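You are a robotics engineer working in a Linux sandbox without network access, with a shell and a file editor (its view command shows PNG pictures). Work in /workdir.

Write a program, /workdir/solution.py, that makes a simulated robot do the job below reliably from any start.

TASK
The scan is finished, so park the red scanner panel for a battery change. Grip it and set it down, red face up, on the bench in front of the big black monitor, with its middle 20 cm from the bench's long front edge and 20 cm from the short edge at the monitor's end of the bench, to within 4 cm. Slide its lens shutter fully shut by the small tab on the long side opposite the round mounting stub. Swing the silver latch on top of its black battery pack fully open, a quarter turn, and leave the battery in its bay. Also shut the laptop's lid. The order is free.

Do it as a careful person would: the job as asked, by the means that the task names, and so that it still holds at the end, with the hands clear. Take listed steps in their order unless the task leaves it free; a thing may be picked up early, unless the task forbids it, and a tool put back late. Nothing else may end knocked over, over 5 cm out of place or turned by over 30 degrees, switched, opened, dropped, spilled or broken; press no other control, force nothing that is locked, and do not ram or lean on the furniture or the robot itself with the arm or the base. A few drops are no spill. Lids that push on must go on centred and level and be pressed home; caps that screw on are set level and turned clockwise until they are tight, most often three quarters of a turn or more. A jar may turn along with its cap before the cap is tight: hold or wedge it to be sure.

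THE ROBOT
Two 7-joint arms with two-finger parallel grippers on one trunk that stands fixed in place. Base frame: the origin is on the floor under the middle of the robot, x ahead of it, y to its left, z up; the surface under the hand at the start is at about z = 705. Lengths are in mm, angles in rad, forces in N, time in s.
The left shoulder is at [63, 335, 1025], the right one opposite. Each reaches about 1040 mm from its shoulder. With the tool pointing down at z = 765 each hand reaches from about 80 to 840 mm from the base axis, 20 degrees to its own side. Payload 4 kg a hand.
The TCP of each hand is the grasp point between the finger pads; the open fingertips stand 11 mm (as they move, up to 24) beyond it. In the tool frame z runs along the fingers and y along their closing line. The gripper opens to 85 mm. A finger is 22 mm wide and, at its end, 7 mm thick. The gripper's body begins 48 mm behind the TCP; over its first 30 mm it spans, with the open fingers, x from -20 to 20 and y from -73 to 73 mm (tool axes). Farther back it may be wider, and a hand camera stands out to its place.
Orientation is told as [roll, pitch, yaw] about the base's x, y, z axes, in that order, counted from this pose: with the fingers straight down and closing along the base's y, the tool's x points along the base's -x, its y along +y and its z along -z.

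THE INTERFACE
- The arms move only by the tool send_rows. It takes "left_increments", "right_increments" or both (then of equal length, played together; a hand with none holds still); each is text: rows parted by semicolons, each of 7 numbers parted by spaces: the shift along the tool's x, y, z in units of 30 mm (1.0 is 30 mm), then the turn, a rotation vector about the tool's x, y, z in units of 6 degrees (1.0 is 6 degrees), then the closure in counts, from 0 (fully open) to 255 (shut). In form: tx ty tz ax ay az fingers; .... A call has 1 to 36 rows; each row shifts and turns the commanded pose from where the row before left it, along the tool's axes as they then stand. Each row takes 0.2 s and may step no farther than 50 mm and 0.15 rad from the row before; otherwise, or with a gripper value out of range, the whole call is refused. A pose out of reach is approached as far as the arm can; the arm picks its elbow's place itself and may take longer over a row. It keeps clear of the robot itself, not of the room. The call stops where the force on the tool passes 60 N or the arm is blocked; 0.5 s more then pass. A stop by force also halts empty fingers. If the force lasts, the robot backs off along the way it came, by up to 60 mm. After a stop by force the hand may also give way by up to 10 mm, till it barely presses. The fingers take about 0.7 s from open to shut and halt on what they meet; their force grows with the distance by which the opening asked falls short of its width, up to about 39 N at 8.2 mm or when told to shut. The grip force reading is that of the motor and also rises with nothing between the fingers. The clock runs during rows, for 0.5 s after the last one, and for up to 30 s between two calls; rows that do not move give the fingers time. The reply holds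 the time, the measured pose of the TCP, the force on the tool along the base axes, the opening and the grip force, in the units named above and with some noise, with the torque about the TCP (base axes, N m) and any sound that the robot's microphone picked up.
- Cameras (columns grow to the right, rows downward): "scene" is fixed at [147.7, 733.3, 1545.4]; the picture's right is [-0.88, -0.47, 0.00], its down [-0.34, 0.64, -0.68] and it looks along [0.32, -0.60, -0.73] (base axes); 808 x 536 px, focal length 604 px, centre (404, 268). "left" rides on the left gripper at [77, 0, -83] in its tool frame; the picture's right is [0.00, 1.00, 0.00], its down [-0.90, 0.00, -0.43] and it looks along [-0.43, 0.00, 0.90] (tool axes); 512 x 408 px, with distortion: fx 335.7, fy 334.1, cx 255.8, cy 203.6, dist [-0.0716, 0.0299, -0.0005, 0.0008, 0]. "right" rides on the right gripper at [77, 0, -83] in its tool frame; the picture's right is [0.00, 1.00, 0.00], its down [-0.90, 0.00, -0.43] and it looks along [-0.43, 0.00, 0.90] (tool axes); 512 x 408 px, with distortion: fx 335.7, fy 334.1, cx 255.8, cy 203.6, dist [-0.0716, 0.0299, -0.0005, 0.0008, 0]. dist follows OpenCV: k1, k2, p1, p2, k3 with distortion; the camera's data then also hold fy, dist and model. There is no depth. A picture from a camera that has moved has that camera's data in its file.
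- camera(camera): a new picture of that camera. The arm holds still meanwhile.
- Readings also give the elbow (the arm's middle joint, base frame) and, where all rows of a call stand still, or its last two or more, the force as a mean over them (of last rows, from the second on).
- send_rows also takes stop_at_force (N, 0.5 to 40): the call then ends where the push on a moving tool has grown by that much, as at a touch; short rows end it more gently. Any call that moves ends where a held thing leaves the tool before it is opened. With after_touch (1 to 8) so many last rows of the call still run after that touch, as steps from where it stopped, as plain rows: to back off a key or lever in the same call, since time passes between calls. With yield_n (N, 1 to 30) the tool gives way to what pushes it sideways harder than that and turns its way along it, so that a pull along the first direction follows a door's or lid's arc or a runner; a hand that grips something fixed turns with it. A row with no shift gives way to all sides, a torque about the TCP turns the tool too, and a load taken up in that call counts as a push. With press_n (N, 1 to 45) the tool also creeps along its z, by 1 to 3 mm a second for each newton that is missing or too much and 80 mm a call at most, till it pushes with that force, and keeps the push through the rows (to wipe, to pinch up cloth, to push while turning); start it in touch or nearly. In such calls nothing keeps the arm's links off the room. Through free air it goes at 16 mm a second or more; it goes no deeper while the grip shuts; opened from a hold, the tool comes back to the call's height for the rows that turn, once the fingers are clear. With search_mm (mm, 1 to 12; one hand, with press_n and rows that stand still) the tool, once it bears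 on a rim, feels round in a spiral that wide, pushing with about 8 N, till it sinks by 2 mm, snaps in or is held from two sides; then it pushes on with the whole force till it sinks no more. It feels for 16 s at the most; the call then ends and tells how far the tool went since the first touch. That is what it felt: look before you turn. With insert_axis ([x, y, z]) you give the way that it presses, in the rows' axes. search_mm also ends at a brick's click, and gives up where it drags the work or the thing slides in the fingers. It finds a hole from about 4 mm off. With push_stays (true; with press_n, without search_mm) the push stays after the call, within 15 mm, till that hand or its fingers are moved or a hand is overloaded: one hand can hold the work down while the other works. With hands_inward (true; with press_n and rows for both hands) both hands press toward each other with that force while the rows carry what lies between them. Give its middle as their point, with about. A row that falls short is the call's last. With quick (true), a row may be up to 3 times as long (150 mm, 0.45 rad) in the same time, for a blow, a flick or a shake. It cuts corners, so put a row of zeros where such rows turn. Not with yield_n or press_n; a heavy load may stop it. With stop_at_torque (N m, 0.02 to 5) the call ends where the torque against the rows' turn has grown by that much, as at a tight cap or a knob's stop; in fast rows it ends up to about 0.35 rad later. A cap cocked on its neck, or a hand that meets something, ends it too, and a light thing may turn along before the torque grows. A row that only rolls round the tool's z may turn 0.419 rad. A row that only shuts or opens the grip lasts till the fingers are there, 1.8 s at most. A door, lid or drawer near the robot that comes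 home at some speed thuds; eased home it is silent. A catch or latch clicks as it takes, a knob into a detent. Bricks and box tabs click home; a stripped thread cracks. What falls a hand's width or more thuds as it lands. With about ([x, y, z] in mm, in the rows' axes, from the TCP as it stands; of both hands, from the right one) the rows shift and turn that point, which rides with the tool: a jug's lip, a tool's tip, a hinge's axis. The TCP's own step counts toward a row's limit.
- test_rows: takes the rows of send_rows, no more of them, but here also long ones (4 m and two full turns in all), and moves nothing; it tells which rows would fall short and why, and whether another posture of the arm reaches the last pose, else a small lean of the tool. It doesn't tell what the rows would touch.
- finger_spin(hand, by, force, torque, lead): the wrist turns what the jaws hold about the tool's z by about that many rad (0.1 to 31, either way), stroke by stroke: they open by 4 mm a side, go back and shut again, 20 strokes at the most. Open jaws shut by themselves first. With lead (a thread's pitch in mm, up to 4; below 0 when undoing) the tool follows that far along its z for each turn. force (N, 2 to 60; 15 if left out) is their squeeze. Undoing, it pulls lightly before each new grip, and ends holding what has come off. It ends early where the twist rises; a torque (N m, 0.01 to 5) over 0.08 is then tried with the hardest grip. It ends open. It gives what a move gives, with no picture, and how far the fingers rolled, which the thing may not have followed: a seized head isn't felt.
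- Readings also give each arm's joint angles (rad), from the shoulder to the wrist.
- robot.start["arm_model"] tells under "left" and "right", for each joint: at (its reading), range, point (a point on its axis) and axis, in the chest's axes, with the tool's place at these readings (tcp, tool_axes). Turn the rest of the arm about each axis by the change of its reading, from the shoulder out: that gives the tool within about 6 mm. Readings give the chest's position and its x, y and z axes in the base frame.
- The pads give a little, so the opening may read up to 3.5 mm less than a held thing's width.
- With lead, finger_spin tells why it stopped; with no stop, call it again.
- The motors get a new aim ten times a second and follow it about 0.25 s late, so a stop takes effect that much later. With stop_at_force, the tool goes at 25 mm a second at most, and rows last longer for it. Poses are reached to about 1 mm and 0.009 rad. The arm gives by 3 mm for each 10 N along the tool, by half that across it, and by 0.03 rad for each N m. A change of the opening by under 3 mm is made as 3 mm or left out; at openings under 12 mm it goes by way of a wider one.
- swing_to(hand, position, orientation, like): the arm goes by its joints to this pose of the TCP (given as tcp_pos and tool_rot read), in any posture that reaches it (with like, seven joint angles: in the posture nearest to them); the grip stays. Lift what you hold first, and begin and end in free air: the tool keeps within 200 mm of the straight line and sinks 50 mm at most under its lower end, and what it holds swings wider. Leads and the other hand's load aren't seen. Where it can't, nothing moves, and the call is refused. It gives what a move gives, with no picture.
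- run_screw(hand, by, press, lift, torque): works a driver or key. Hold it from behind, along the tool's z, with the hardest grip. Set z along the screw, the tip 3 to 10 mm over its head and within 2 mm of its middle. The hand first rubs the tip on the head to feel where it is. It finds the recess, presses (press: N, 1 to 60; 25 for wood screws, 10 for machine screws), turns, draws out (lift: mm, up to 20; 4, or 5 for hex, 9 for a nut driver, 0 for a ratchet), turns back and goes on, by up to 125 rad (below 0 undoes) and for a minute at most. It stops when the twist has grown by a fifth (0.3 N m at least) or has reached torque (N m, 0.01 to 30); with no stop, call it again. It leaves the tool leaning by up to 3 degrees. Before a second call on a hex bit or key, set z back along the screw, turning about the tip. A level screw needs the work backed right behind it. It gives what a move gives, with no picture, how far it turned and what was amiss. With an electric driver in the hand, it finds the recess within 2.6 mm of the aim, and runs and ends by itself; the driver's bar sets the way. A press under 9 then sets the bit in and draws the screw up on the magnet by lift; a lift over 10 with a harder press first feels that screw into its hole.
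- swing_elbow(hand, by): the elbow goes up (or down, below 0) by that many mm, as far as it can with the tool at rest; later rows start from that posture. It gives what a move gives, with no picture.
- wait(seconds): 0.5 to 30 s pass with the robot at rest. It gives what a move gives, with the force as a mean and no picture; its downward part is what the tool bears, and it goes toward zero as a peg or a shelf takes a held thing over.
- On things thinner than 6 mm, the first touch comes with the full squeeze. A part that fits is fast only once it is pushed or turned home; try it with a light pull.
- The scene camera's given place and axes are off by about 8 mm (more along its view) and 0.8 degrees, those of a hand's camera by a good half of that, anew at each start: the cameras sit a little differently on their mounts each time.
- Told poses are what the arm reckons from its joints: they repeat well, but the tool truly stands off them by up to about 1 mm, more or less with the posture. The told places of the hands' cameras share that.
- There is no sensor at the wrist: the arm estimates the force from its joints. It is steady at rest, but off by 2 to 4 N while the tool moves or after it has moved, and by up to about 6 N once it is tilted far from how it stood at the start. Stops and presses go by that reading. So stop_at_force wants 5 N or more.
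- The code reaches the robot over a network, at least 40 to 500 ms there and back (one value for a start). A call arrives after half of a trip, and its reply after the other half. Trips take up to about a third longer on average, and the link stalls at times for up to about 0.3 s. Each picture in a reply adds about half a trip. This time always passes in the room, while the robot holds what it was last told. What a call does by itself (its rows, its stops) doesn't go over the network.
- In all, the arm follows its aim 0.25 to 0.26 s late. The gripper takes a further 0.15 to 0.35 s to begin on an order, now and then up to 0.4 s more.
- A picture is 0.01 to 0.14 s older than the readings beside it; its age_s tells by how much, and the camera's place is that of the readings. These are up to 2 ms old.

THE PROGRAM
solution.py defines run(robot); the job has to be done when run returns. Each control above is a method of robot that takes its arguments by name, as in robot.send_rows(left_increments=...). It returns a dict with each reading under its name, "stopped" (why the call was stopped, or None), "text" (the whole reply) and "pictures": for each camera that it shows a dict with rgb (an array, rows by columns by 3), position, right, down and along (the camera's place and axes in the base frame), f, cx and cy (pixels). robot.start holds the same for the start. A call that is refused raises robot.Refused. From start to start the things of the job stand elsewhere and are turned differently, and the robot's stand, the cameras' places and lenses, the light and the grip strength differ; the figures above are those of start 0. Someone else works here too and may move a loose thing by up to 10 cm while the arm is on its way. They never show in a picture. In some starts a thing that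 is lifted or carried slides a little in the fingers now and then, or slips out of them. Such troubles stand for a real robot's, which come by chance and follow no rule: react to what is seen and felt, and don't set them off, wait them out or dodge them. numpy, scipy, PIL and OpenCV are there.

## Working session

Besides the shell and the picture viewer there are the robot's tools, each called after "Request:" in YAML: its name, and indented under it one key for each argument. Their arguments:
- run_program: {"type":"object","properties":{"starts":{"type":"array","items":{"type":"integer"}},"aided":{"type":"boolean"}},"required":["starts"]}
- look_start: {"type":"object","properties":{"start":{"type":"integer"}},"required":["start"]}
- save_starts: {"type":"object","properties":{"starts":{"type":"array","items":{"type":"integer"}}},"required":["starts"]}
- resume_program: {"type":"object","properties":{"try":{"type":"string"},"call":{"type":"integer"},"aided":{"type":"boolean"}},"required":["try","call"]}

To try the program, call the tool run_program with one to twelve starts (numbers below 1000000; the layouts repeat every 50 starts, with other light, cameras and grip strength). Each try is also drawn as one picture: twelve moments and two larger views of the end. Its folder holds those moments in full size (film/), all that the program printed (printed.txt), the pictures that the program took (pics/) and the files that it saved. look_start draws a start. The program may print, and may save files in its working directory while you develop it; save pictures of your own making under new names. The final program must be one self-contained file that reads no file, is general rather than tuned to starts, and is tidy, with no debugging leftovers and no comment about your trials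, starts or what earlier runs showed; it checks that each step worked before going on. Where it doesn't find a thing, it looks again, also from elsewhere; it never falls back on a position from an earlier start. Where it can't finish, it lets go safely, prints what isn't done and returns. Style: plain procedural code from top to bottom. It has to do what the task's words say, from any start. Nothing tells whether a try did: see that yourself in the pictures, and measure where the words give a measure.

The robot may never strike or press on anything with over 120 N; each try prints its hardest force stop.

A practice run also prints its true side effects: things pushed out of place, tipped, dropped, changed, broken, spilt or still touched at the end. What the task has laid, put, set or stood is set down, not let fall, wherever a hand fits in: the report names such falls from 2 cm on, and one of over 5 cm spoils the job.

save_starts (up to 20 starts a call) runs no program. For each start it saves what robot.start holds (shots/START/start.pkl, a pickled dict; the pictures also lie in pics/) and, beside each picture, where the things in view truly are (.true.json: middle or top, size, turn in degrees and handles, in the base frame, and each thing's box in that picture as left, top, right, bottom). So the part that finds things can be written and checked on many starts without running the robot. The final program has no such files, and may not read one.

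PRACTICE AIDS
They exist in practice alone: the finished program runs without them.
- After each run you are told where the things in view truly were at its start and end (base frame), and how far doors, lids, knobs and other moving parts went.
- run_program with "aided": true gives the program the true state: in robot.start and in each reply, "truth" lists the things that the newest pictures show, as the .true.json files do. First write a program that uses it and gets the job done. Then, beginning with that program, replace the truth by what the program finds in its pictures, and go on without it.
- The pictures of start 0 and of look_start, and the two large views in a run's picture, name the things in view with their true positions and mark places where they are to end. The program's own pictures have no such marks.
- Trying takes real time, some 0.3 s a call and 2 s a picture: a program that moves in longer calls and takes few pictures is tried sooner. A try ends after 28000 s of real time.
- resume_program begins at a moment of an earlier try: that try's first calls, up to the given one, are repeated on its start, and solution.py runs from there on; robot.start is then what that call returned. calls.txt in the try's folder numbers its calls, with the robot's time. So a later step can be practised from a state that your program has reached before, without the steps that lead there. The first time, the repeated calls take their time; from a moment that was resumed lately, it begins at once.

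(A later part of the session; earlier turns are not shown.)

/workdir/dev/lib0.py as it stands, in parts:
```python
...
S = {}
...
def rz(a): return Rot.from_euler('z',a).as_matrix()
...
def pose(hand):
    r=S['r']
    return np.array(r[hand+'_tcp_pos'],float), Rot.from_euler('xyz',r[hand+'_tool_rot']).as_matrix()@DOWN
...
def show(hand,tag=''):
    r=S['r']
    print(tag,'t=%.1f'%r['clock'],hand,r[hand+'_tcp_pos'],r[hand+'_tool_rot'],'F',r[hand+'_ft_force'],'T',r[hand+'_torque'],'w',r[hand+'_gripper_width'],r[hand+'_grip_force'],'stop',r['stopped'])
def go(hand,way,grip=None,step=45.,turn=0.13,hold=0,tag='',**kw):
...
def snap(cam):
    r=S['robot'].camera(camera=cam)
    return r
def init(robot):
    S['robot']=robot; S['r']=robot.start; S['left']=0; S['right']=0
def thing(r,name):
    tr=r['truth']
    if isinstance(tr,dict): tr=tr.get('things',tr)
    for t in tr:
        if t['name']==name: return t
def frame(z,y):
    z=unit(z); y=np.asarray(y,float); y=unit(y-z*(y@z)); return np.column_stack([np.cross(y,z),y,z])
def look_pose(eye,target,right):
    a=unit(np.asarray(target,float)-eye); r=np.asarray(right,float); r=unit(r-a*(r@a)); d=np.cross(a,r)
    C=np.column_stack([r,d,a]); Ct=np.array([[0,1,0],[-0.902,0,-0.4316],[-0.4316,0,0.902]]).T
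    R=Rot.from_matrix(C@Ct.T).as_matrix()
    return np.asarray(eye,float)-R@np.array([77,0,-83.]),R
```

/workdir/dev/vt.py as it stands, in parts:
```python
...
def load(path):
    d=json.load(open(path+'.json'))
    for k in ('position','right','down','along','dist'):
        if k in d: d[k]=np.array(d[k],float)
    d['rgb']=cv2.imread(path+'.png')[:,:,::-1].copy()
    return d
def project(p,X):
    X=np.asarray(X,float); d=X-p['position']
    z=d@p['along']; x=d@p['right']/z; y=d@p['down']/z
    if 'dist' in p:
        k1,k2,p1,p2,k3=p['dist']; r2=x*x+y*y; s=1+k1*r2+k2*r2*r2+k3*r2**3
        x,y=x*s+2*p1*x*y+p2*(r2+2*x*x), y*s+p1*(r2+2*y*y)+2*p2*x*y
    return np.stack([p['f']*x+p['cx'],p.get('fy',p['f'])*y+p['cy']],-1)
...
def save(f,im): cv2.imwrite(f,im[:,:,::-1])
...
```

View /tmp/a.png

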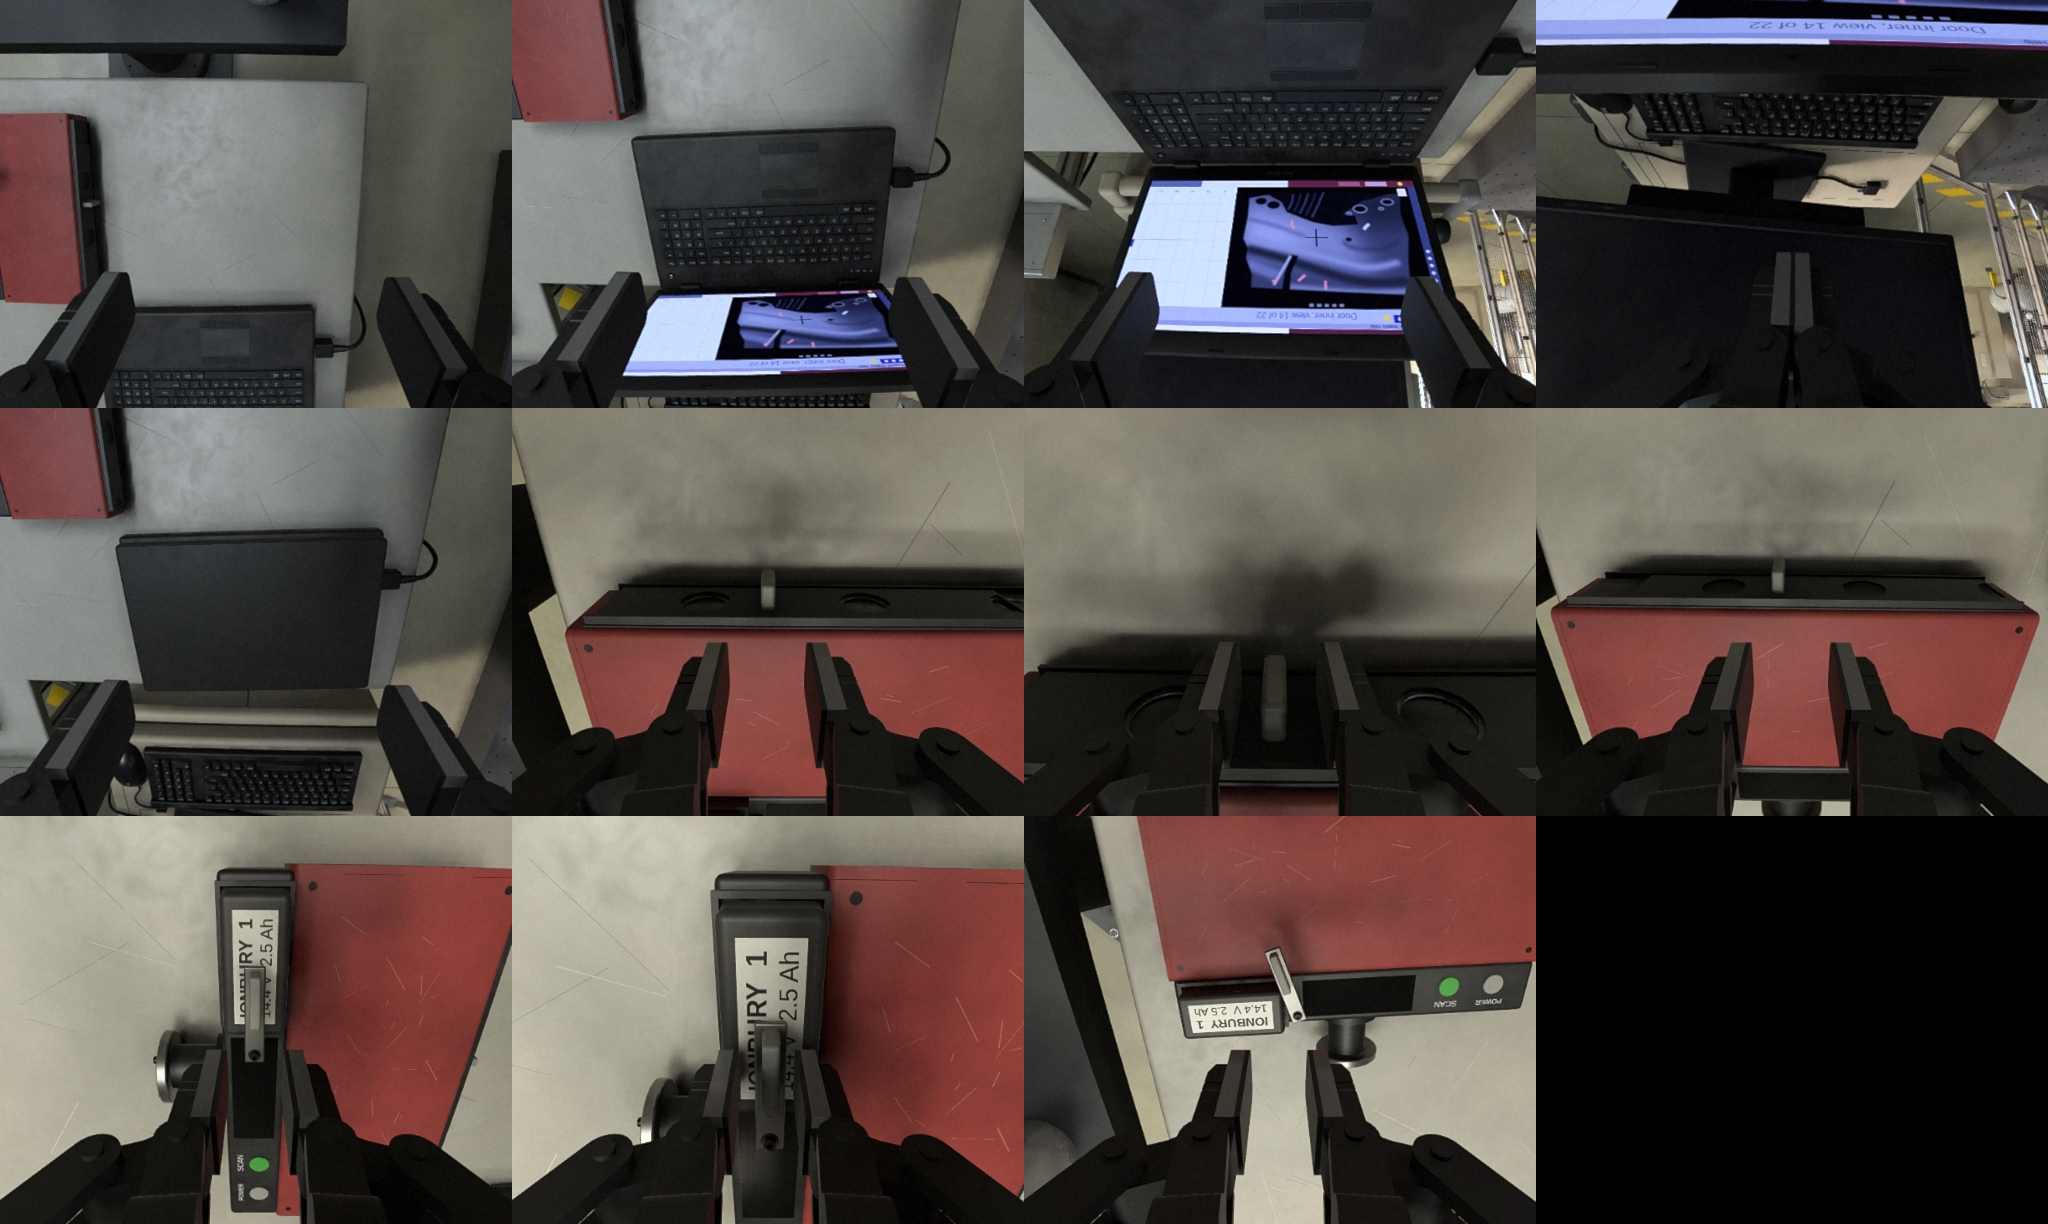

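```bash
cd /workdir/dev; python3 -c "
from vt import *
DOWN=np.diag([-1.,1,-1])
for i in range(30):
    s=pickle.load(open(f'../shots/{i}/start.pkl','rb'))
    out=[]
    for h in ('left','right'):
        p=s['pictures'][h]; R=Rot.from_euler('xyz',s[h+'_tool_rot']).as_matrix()@DOWN
        out.append((R.T@(p['position']-s[h+'_tcp_pos']),R.T@p['along'],p['f'],p['cx'],p['cy'],p['dist'][0],p['rgb'].shape[:2]))
    print(i,out[0],out[1][0],out[1][2],s['right_tcp_pos'],s['chest position'],s['pictures']['scene']['f'])
" | sed 's/array//g; s/np.float64//g' | cut -c1-220; python3 -c "
from PIL import Image
W=Image.new('RGB',(404*5,268*6))
for j in range(30): W.paste(Image.open(f'/workdir/shots/{j}/pics/000_scene.png').resize((404,268)),((j%5)*404,(j//5)*268))
W.save('/tmp/a.png')
W=Image.new('RGB',(320*6,255*5))
for j in range(30): W.paste(Image.open(f'/workdir/shots/{j}/pics/000_right.png').resize((320,255)),((j%6)*320,(j//6)*255))
W.save('/tmp/b.png')
"
```

```text
0 (([ 78.2,   1.3, -82.5]), ([-0.43, -0.  ,  0.9 ]), 335.7, 255.8, 203.6, (-0.0716), (408, 512)) [ 77.2   1.  -83.4] 335.7 [347.6, -144.7, 1170.3] [0.1, 0.0, 1024.8] 604.1
1 (([ 76.66,  -1.37, -82.65]), ([-0.43,  0.  ,  0.9 ]), 335.7, 255.8, 203.6, (-0.0716), (408, 512)) [ 77.23  -0.5  -83.45] 335.7 [365.1, -279.5, 1215.0] [0.0, -0.1, 1024.8] 500.8
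2 (([ 77.77,   0.97, -82.74]), ([-0.43,  0.  ,  0.9 ]), 335.7, 255.8, 203.6, (-0.0716), (408, 512)) [ 76.9    0.55 -83.  ] 335.7 [322.7, -193.6, 1205.1] [0.1, 0.0, 1024.7] 736.3
3 (([ 78.7,   0.5, -82.7]), ([-0.43, -0.  ,  0.9 ]), 335.7, 255.8, 203.6, (-0.0716), (408, 512)) [ 77.17   0.6  -82.95] 335.7 [353.3, -128.1, 1169.9] [0.1, -0.0, 1024.9] 575.0
4 (([ 76.4,   2.2, -82.5]), ([-0.43, -0.  ,  0.9 ]), 335.7, 255.8, 203.6, (-0.0716), (408, 512)) [ 76.1   0.4 -83.2] 335.7 [354.5, -125.1, 1199.7] [0.0, -0.0, 1024.6] 584.8
5 (([ 76.4 ,  -2.15, -82.8 ]), ([-0.43,  0.  ,  0.9 ]), 335.7, 255.8, 203.6, (-0.0716), (408, 512)) [ 77.37  -0.45 -83.25] 335.7 [340.6, -308.7, 1170.0] [-0.1, -0.1, 1024.5] 684.9
6 (([ 77.1,  -1.7, -82.8]), ([-0.43, -0.  ,  0.9 ]), 335.7, 255.8, 203.6, (-0.0716), (408, 512)) [ 76.04  -0.36 -80.85] 335.7 [301.9, -224.2, 1246.8] [0.0, 0.1, 1024.7] 736.3
7 (([ 75.4,  -0.4, -82.3]), ([-0.43,  0.  ,  0.9 ]), 335.7, 255.8, 203.6, (-0.0716), (408, 512)) [ 76.3  -0.4 -83.3] 335.7 [338.8, -163.1, 1170.0] [-0.1, 0.1, 1024.9] 577.4
8 (([ 78.34,  -0.5 , -82.46]), ([-0.43,  0.  ,  0.9 ]), 335.7, 255.8, 203.6, (-0.0716), (408, 512)) [ 77.6   0.1 -83. ] 335.7 [320.1, -197.3, 1229.4] [-0.0, -0.0, 1024.9] 634.3
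9 (([ 76.8,   1.9, -82.8]), ([-0.43,  0.  ,  0.9 ]), 335.7, 255.8, 203.6, (-0.0716), (408, 512)) [ 75.76   0.76 -81.85] 335.7 [350.1, -135.9, 1170.1] [0.1, 0.0, 1024.7] 503.4
10 (([ 78.2 ,  -0.73, -82.7 ]), ([-0.43, -0.  ,  0.9 ]), 335.7, 255.8, 203.6, (-0.0716), (408, 512)) [ 77.32  -0.17 -83.18] 335.7 [381.7, -256.9, 1170.1] [-0.0, 0.1, 1024.8] 570.6
11 (([ 77.1 ,  -1.47, -82.6 ]), ([-0.43, -0.  ,  0.9 ]), 335.7, 255.8, 203.6, (-0.0716), (408, 512)) [ 76.9  -0.2 -83.1] 335.7 [337.6, -165.9, 1215.6] [0.1, 0.1, 1024.7] 645.7
12 (([ 76.17,   1.88, -82.57]), ([-0.43,  0.  ,  0.9 ]), 335.7, 255.8, 203.6, (-0.0716), (408, 512)) [ 76.05   0.54 -83.03] 335.7 [401.1, -225.2, 1170.7] [0.0, -0.1, 1024.8] 736.3
13 (([ 77.9 ,   0.83, -82.8 ]), ([-0.43,  0.  ,  0.9 ]), 335.7, 255.8, 203.6, (-0.0716), (408, 512)) [ 77.33   0.31 -82.95] 335.7 [393.7, -237.7, 1170.6] [-0.2, -0.2, 1024.9] 509.5
14 (([ 76.03,   0.9 , -83.05]), ([-0.43, -0.  ,  0.9 ]), 335.7, 255.8, 203.6, (-0.0716), (408, 512)) [ 76.5    0.15 -83.1 ] 335.7 [362.1, -100.6, 1169.8] [-0.1, 0.0, 1024.7] 494.5
15 (([ 78. ,  -0.6, -82.9]), ([-0.43,  0.  ,  0.9 ]), 335.7, 255.8, 203.6, (-0.0716), (408, 512)) [ 77.   -0.1 -82.9] 335.7 [343.4, -153.0, 1170.4] [0.1, 0.2, 1024.9] 673.5
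16 (([ 77.4 ,  -1.15, -82.9 ]), ([-0.43,  0.  ,  0.9 ]), 335.7, 255.8, 203.6, (-0.0716), (408, 512)) [ 77.23  -0.08 -83.15] 335.7 [331.2, -178.6, 1210.4] [0.0, -0.1, 1024.9] 736.3
17 (([ 75.6,  -1. , -82.6]), ([-0.43,  0.  ,  0.9 ]), 335.7, 255.8, 203.6, (-0.0716), (408, 512)) [ 76.5  -0.6 -83.1] 335.7 [352.1, -131.5, 1192.7] [0.0, 0.2, 1024.7] 736.3
18 (([ 77.8,   1.5, -82.8]), ([-0.43,  0.  ,  0.9 ]), 335.7, 255.8, 203.6, (-0.0716), (408, 512)) [ 77.02   0.6  -83.38] 335.7 [408.0, -212.8, 1170.8] [-0.2, -0.0, 1024.8] 563.9
19 (([ 78. ,  -0.8, -82.3]), ([-0.43, -0.  ,  0.9 ]), 335.7, 255.8, 203.6, (-0.0716), (408, 512)) [ 77.3   0.1 -83.5] 335.7 [325.3, -188.4, 1199.2] [-0.1, 0.1, 1024.7] 736.3
20 (([ 78. ,  -0.2, -82.7]), ([-0.43, -0.  ,  0.9 ]), 335.7, 255.8, 203.6, (-0.0716), (408, 512)) [ 77.3   0.1 -83.1] 335.7 [316.4, -202.3, 1244.5] [-0.2, 0.1, 1024.9] 613.3
21 (([ 75.1,   0. , -82.7]), ([-0.43, -0.  ,  0.9 ]), 335.7, 255.8, 203.6, (-0.0716), (408, 512)) [ 76.1   -0.25 -83.4 ] 335.7 [397.4, -231.7, 1170.1] [0.1, 0.0, 1024.7] 546.9
22 (([ 76.3,   1.6, -82.6]), ([-0.43, -0.  ,  0.9 ]), 335.7, 255.8, 203.6, (-0.0716), (408, 512)) [ 76.47   0.4  -83.25] 335.7 [335.9, -169.9, 1217.3] [-0.1, -0.0, 1024.8] 628.9
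23 (([ 77.4,  -1.3, -82.8]), ([-0.43,  0.  ,  0.9 ]), 335.7, 255.8, 203.6, (-0.0716), (408, 512)) [ 77.03  -0.05 -83.15] 335.7 [379.6, -388.9, 1170.3] [-0.1, 0.1, 1024.7] 571.1
24 (([ 77.74,  -0.94, -82.76]), ([-0.43, -0.  ,  0.9 ]), 335.7, 255.8, 203.6, (-0.0716), (408, 512)) [ 77.23  -0.35 -83.25] 335.7 [387.4, -248.2, 1170.1] [-0.0, 0.0, 1024.7] 545.1
25 (([ 77.8 ,  -1.31, -82.7 ]), ([-0.43,  0.  ,  0.9 ]), 335.7, 255.8, 203.6, (-0.0716), (408, 512)) [ 77.3   0.  -83.3] 335.7 [331.6, -177.2, 1226.8] [-0.0, -0.2, 1024.8] 612.9
26 (([ 75.8 ,   0.92, -82.9 ]), ([-0.43, -0.  ,  0.9 ]), 335.7, 255.8, 203.6, (-0.0716), (408, 512)) [ 76.33   0.27 -83.15] 335.7 [356.1, -122.4, 1170.6] [0.2, 0.0, 1024.7] 610.9
27 (([ 76.37,   1.2 , -82.95]), ([-0.43, -0.  ,  0.9 ]), 335.7, 255.8, 203.6, (-0.0716), (408, 512)) [ 76.3    0.17 -82.8 ] 335.7 [299.0, -228.1, 1237.9] [-0.0, 0.0, 1024.8] 633.1
28 (([ 75.2,   0.9, -82.6]), ([-0.43,  0.  ,  0.9 ]), 335.7, 255.8, 203.6, (-0.0716), (408, 512)) [ 76.    0.1 -83.2] 335.7 [303.6, -222.4, 1217.8] [0.0, 0.2, 1024.8] 610.3
29 (([ 75.6,   0.4, -82.4]), ([-0.43,  0.  ,  0.9 ]), 335.7, 255.8, 203.6, (-0.0716), (408, 512)) [ 76.7   -0.25 -83.  ] 335.7 [290.8, -356.0, 1233.5] [-0.1, 0.0, 1024.7] 736.3
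```

View /tmp/a.png

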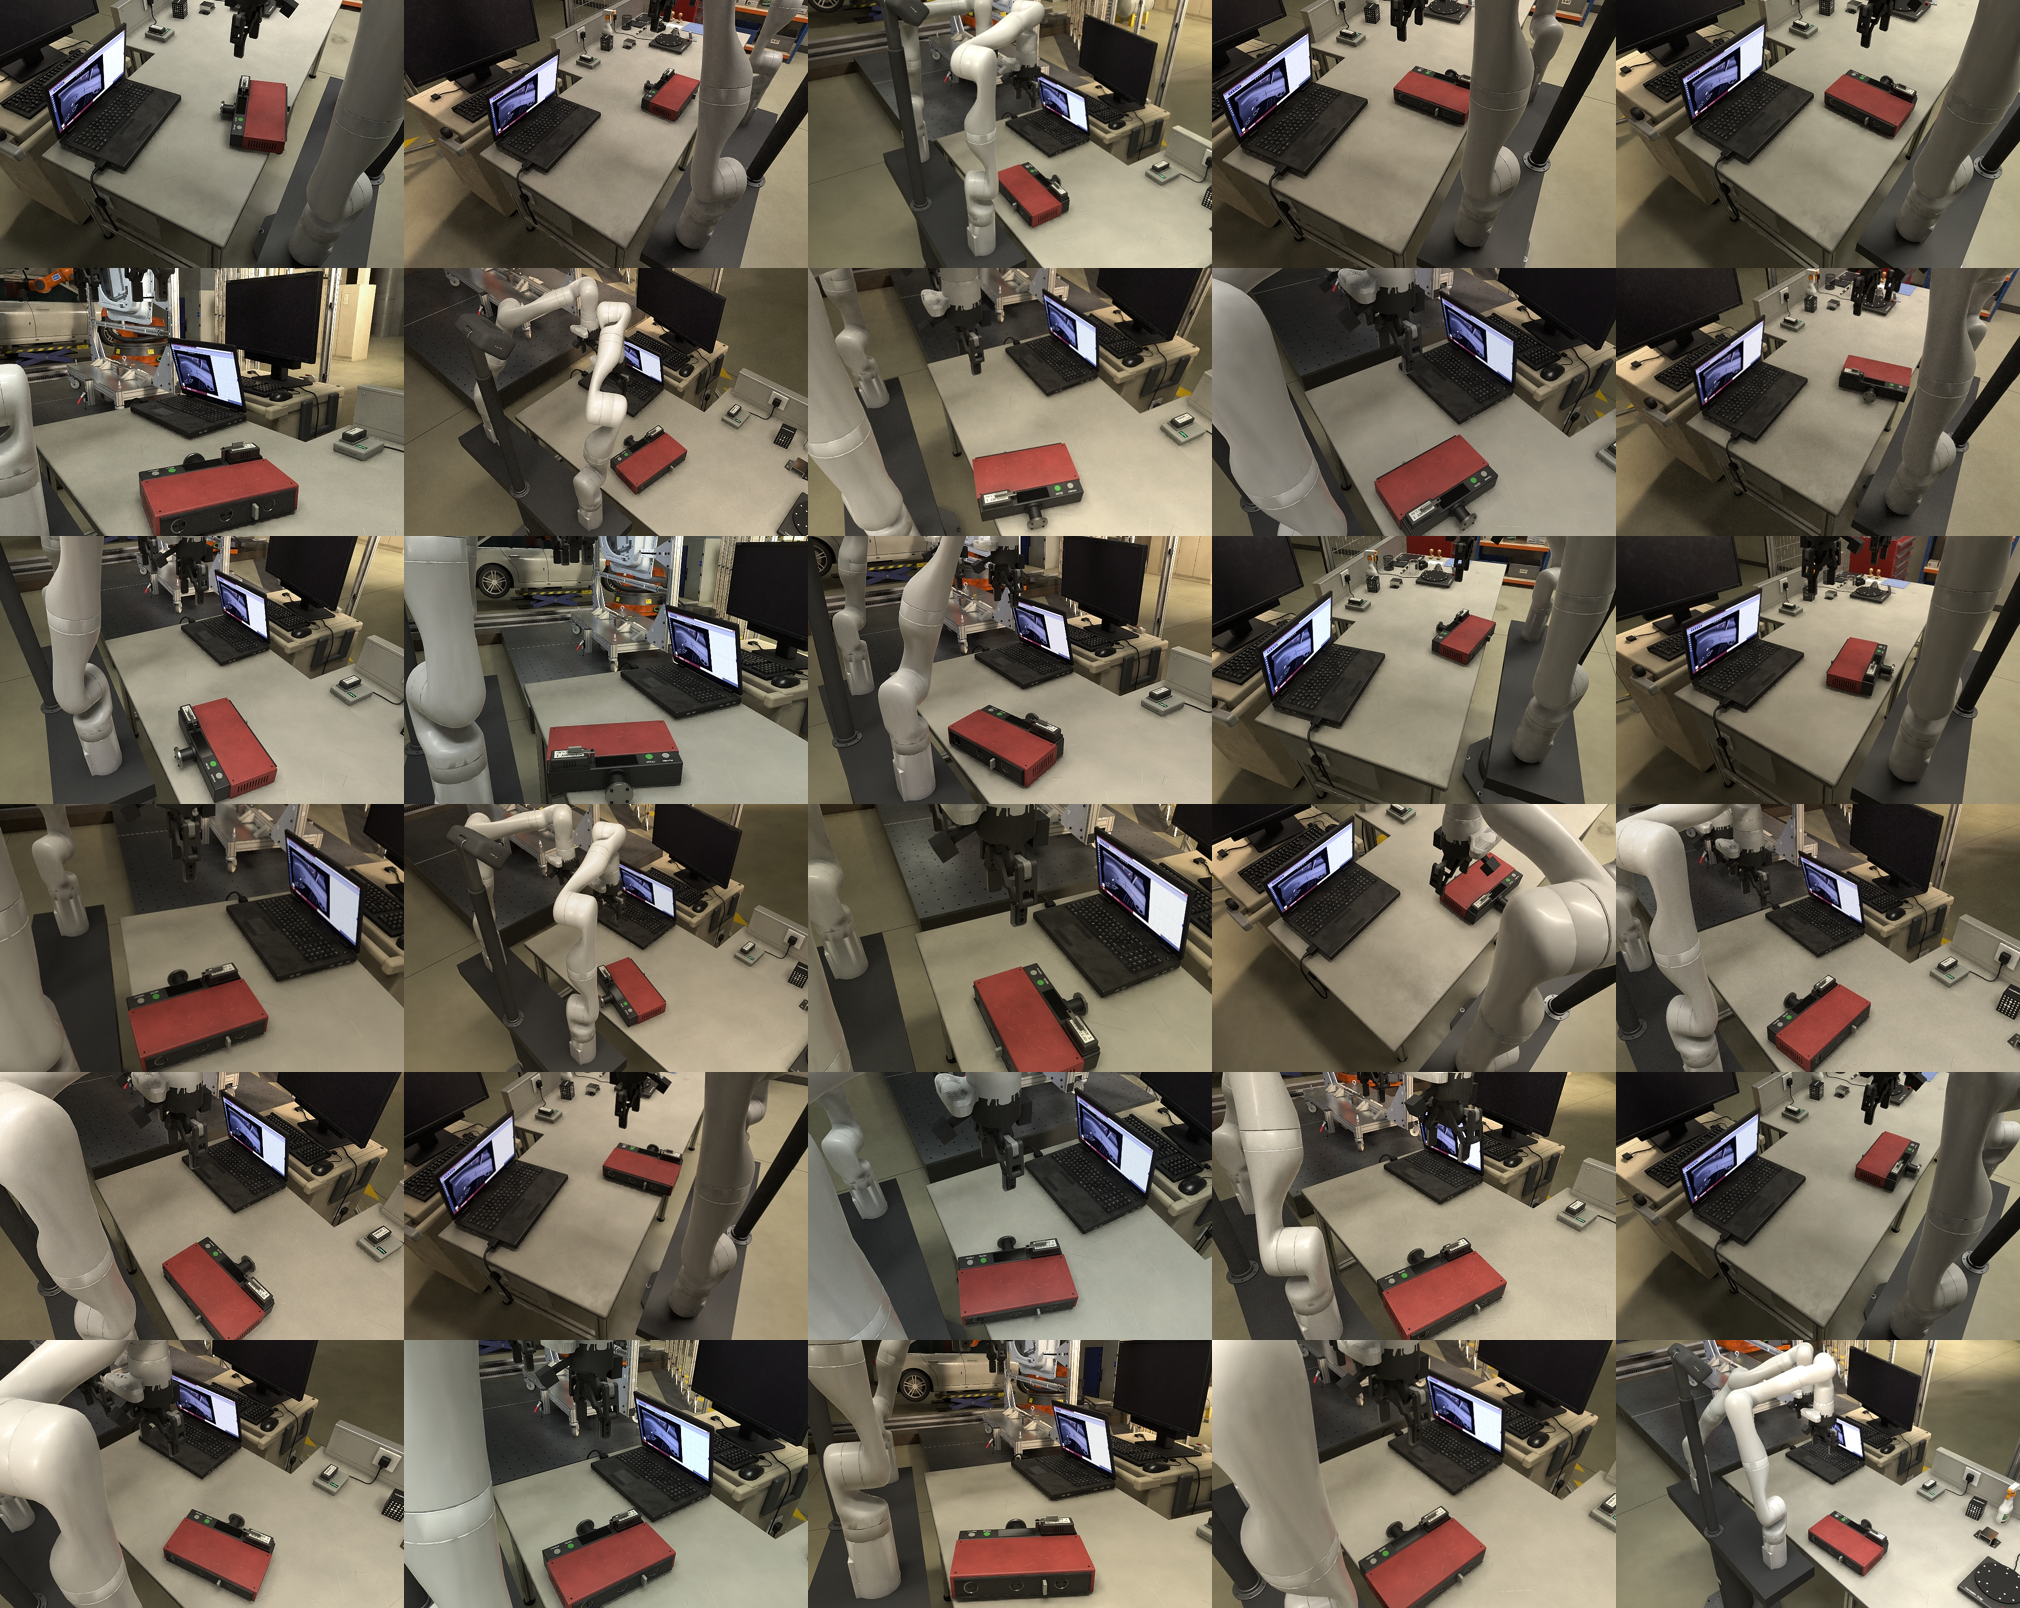

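View /tmp/b.png

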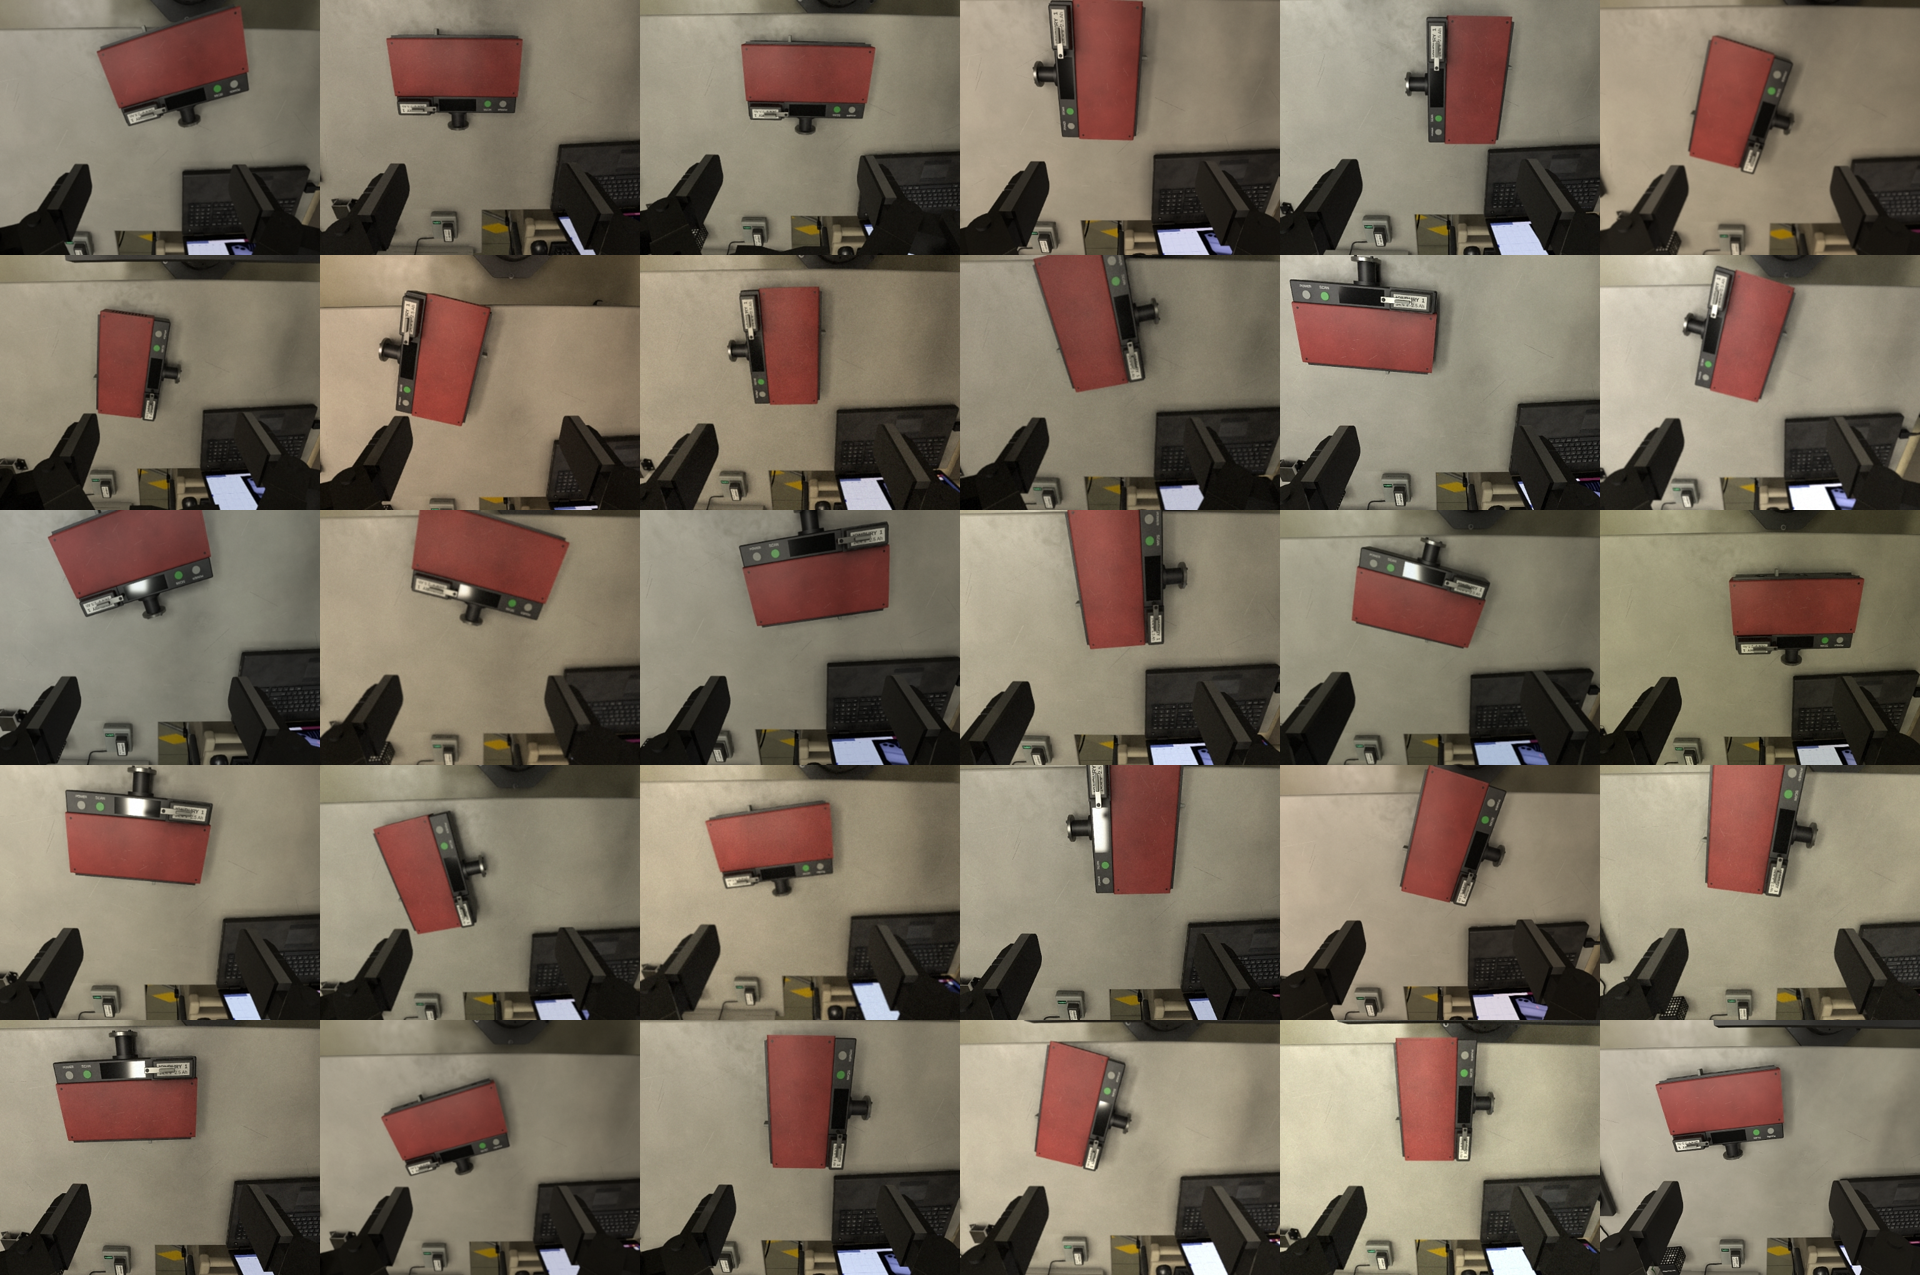

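```bash
cd /workdir/dev; cat > f1.py <<'EOF'
from vt import *
DOWN=np.diag([-1.,1,-1])
ims=[]
for i,h in ((1,'right'),(2,'left'),(5,'right'),(12,'left')):
    s=pickle.load(open(f'../shots/{i}/start.pkl','rb'))
    p=s['pictures'][h]; R=Rot.from_euler('xyz',s[h+'_tool_rot']).as_matrix()@DOWN; t=np.array(s[h+'_tcp_pos'])
    im=cv2.resize((255*(p['rgb']/255.)**0.55).astype(np.uint8),None,fx=4,fy=4,interpolation=cv2.INTER_CUBIC)
    for sg in (-1,1):
        pts=np.array([(11,49.5,-25),(11,49.5,11),(11,42.5,11),(-11,42.5,11),(-11,42.5,-25)],float)*[1,sg,1]
        uv=(project(p,t+pts@R.T)+0.5)*4-0.5
        cv2.polylines(im,[uv.astype(np.int32)],False,(0,255,0),1)
    ims.append(im[240*4:390*4])
save('/tmp/a.png',np.vstack(ims))
EOF
python3 f1.py
```

```text
(no output)
```

View /tmp/a.png

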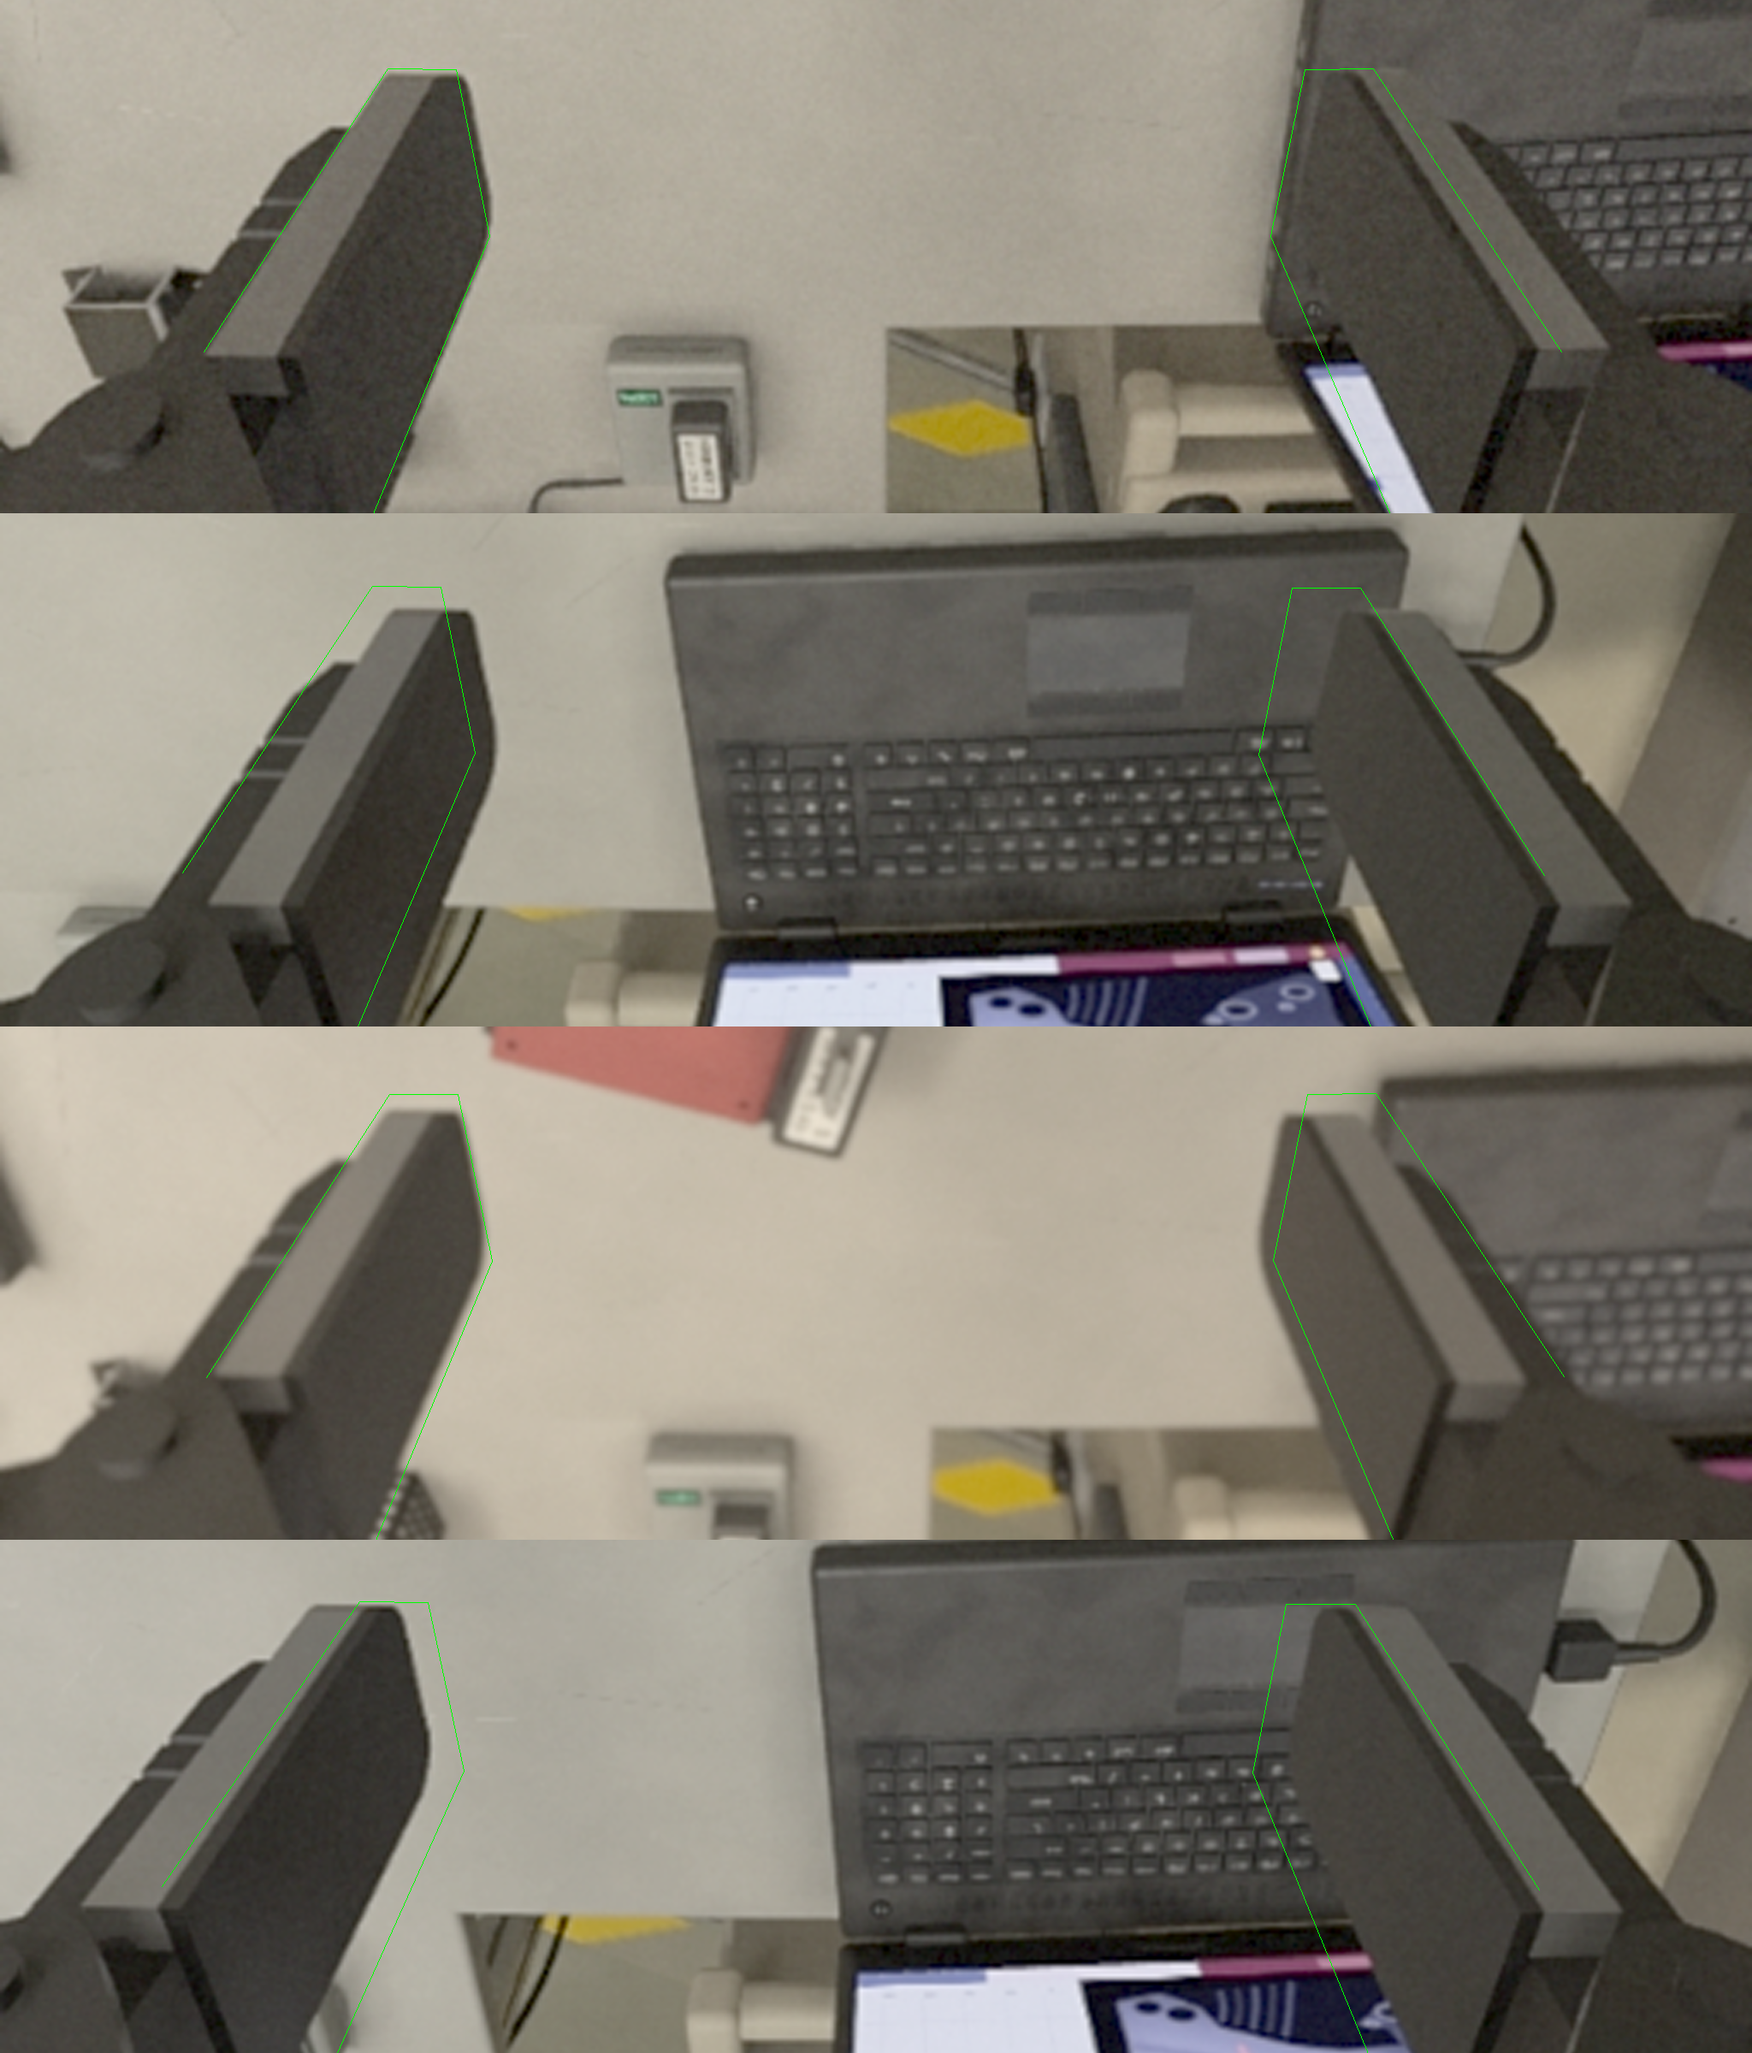

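```bash
cd /workdir/dev && cat > e4.py <<'EOF'
LOG=[]
def shot(h,tag):
    r=snap(h); p=r['pictures'][h]; t,R=pose(h)
    LOG.append(dict(tag=tag,hand=h,pic=p,tcp=t,R=R,truth=r['truth']))
    print('   cam in tool',R.T@(p['position']-t),R.T@p['along']*100,R.T@p['right']*100, S['r'][h+'_joint angles'])
SH={'left':np.array([63,335,1025.]),'right':np.array([63,-335,1025.])}
def swing(h,p,R):
    d=p-R[:,2]*310-SH[h]; az=np.arctan2(d[1],d[0]); yaw=np.arctan2(-R[0,1],R[1,1]); s=1 if h=='left' else -1
    q7=np.pi-(s*(yaw-az))%(2*np.pi)
    like=[-s*az,0.5,0,1.5,0,1.2,float(np.clip(q7,-3,3))]
    try:
        S['r']=S['robot'].swing_to(hand=h,position=list(p),orientation=list(Rot.from_matrix(R@DOWN).as_euler('xyz')),like=like)
    except S['robot'].Refused as e:
        print('refused',e)
    show(h,'swing'); print('    want',p,'like',np.array(like))
def run(robot):
    init(robot)
    P=thing(robot.start,'red scanner panel'); c=np.array(P['centre']); c[2]=705; A=rz(np.radians(P['yaw']))
    L=thing(robot.start,'laptop lid'); pv=np.array(L['pivot'])
    W=lambda *v: c+A@np.array(v,float)
    for h in ('left','right'):
        t,R=pose(h); LOG.append(dict(tag='start',hand=h,pic=robot.start['pictures'][h],tcp=t,R=R,truth=robot.start['truth']))
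    r=robot.test_rows(left_increments='0 0 5 0 0 0 0; 0 0 0 0 0 -20 0; 0 5 0 0 0 0 0'); print(r)
    r=robot.test_rows(left_increments='0 0 5 0 0 0 0; -20 0 0 0 0 0 0; 0 5 0 0 0 0 0; 0 -25 0 0 0 0 0'); print(r)
    h='left'
    go(h,[look_pose(np.array([380,240,1280.]),[450,340,705],[0,1,0])]); shot(h,'corner')
    go(h,[look_pose(np.array([pv[0]-430,pv[1]-60,1230.]),pv-[130,0,0],[0,1,0])]); shot(h,'laptop')
    swing(h,np.array([290,600,1170.]),rz(2.5)@DOWN)
    h='right'
    for tag,eye,tg,rt in (('over',(30,0,450),(30,0,70),(0,1,0)),('over2',(30,0,450),(30,0,70),(0,-1,0)),('tab',(270,30,300),(100,30,50),(0,-1,0))):
        swing(h,*look_pose(W(*eye),W(*tg),A@rt)); shot(h,tag)
    for sg in (-1,1):
        R=frame([0,0,-1],sg*A[:,1])
        swing(h,W(-93,0,260),R); shot(h,'hov%d'%sg)
        go(h,[(W(-93,0,150),R)]); shot(h,'low%d'%sg)
        go(h,[(W(-93,0,260),R)])
    pickle.dump(LOG,open('log.pkl','wb'))
EOF
cat lib0.py e4.py > ../solution.py
```

```text
(no output)
```

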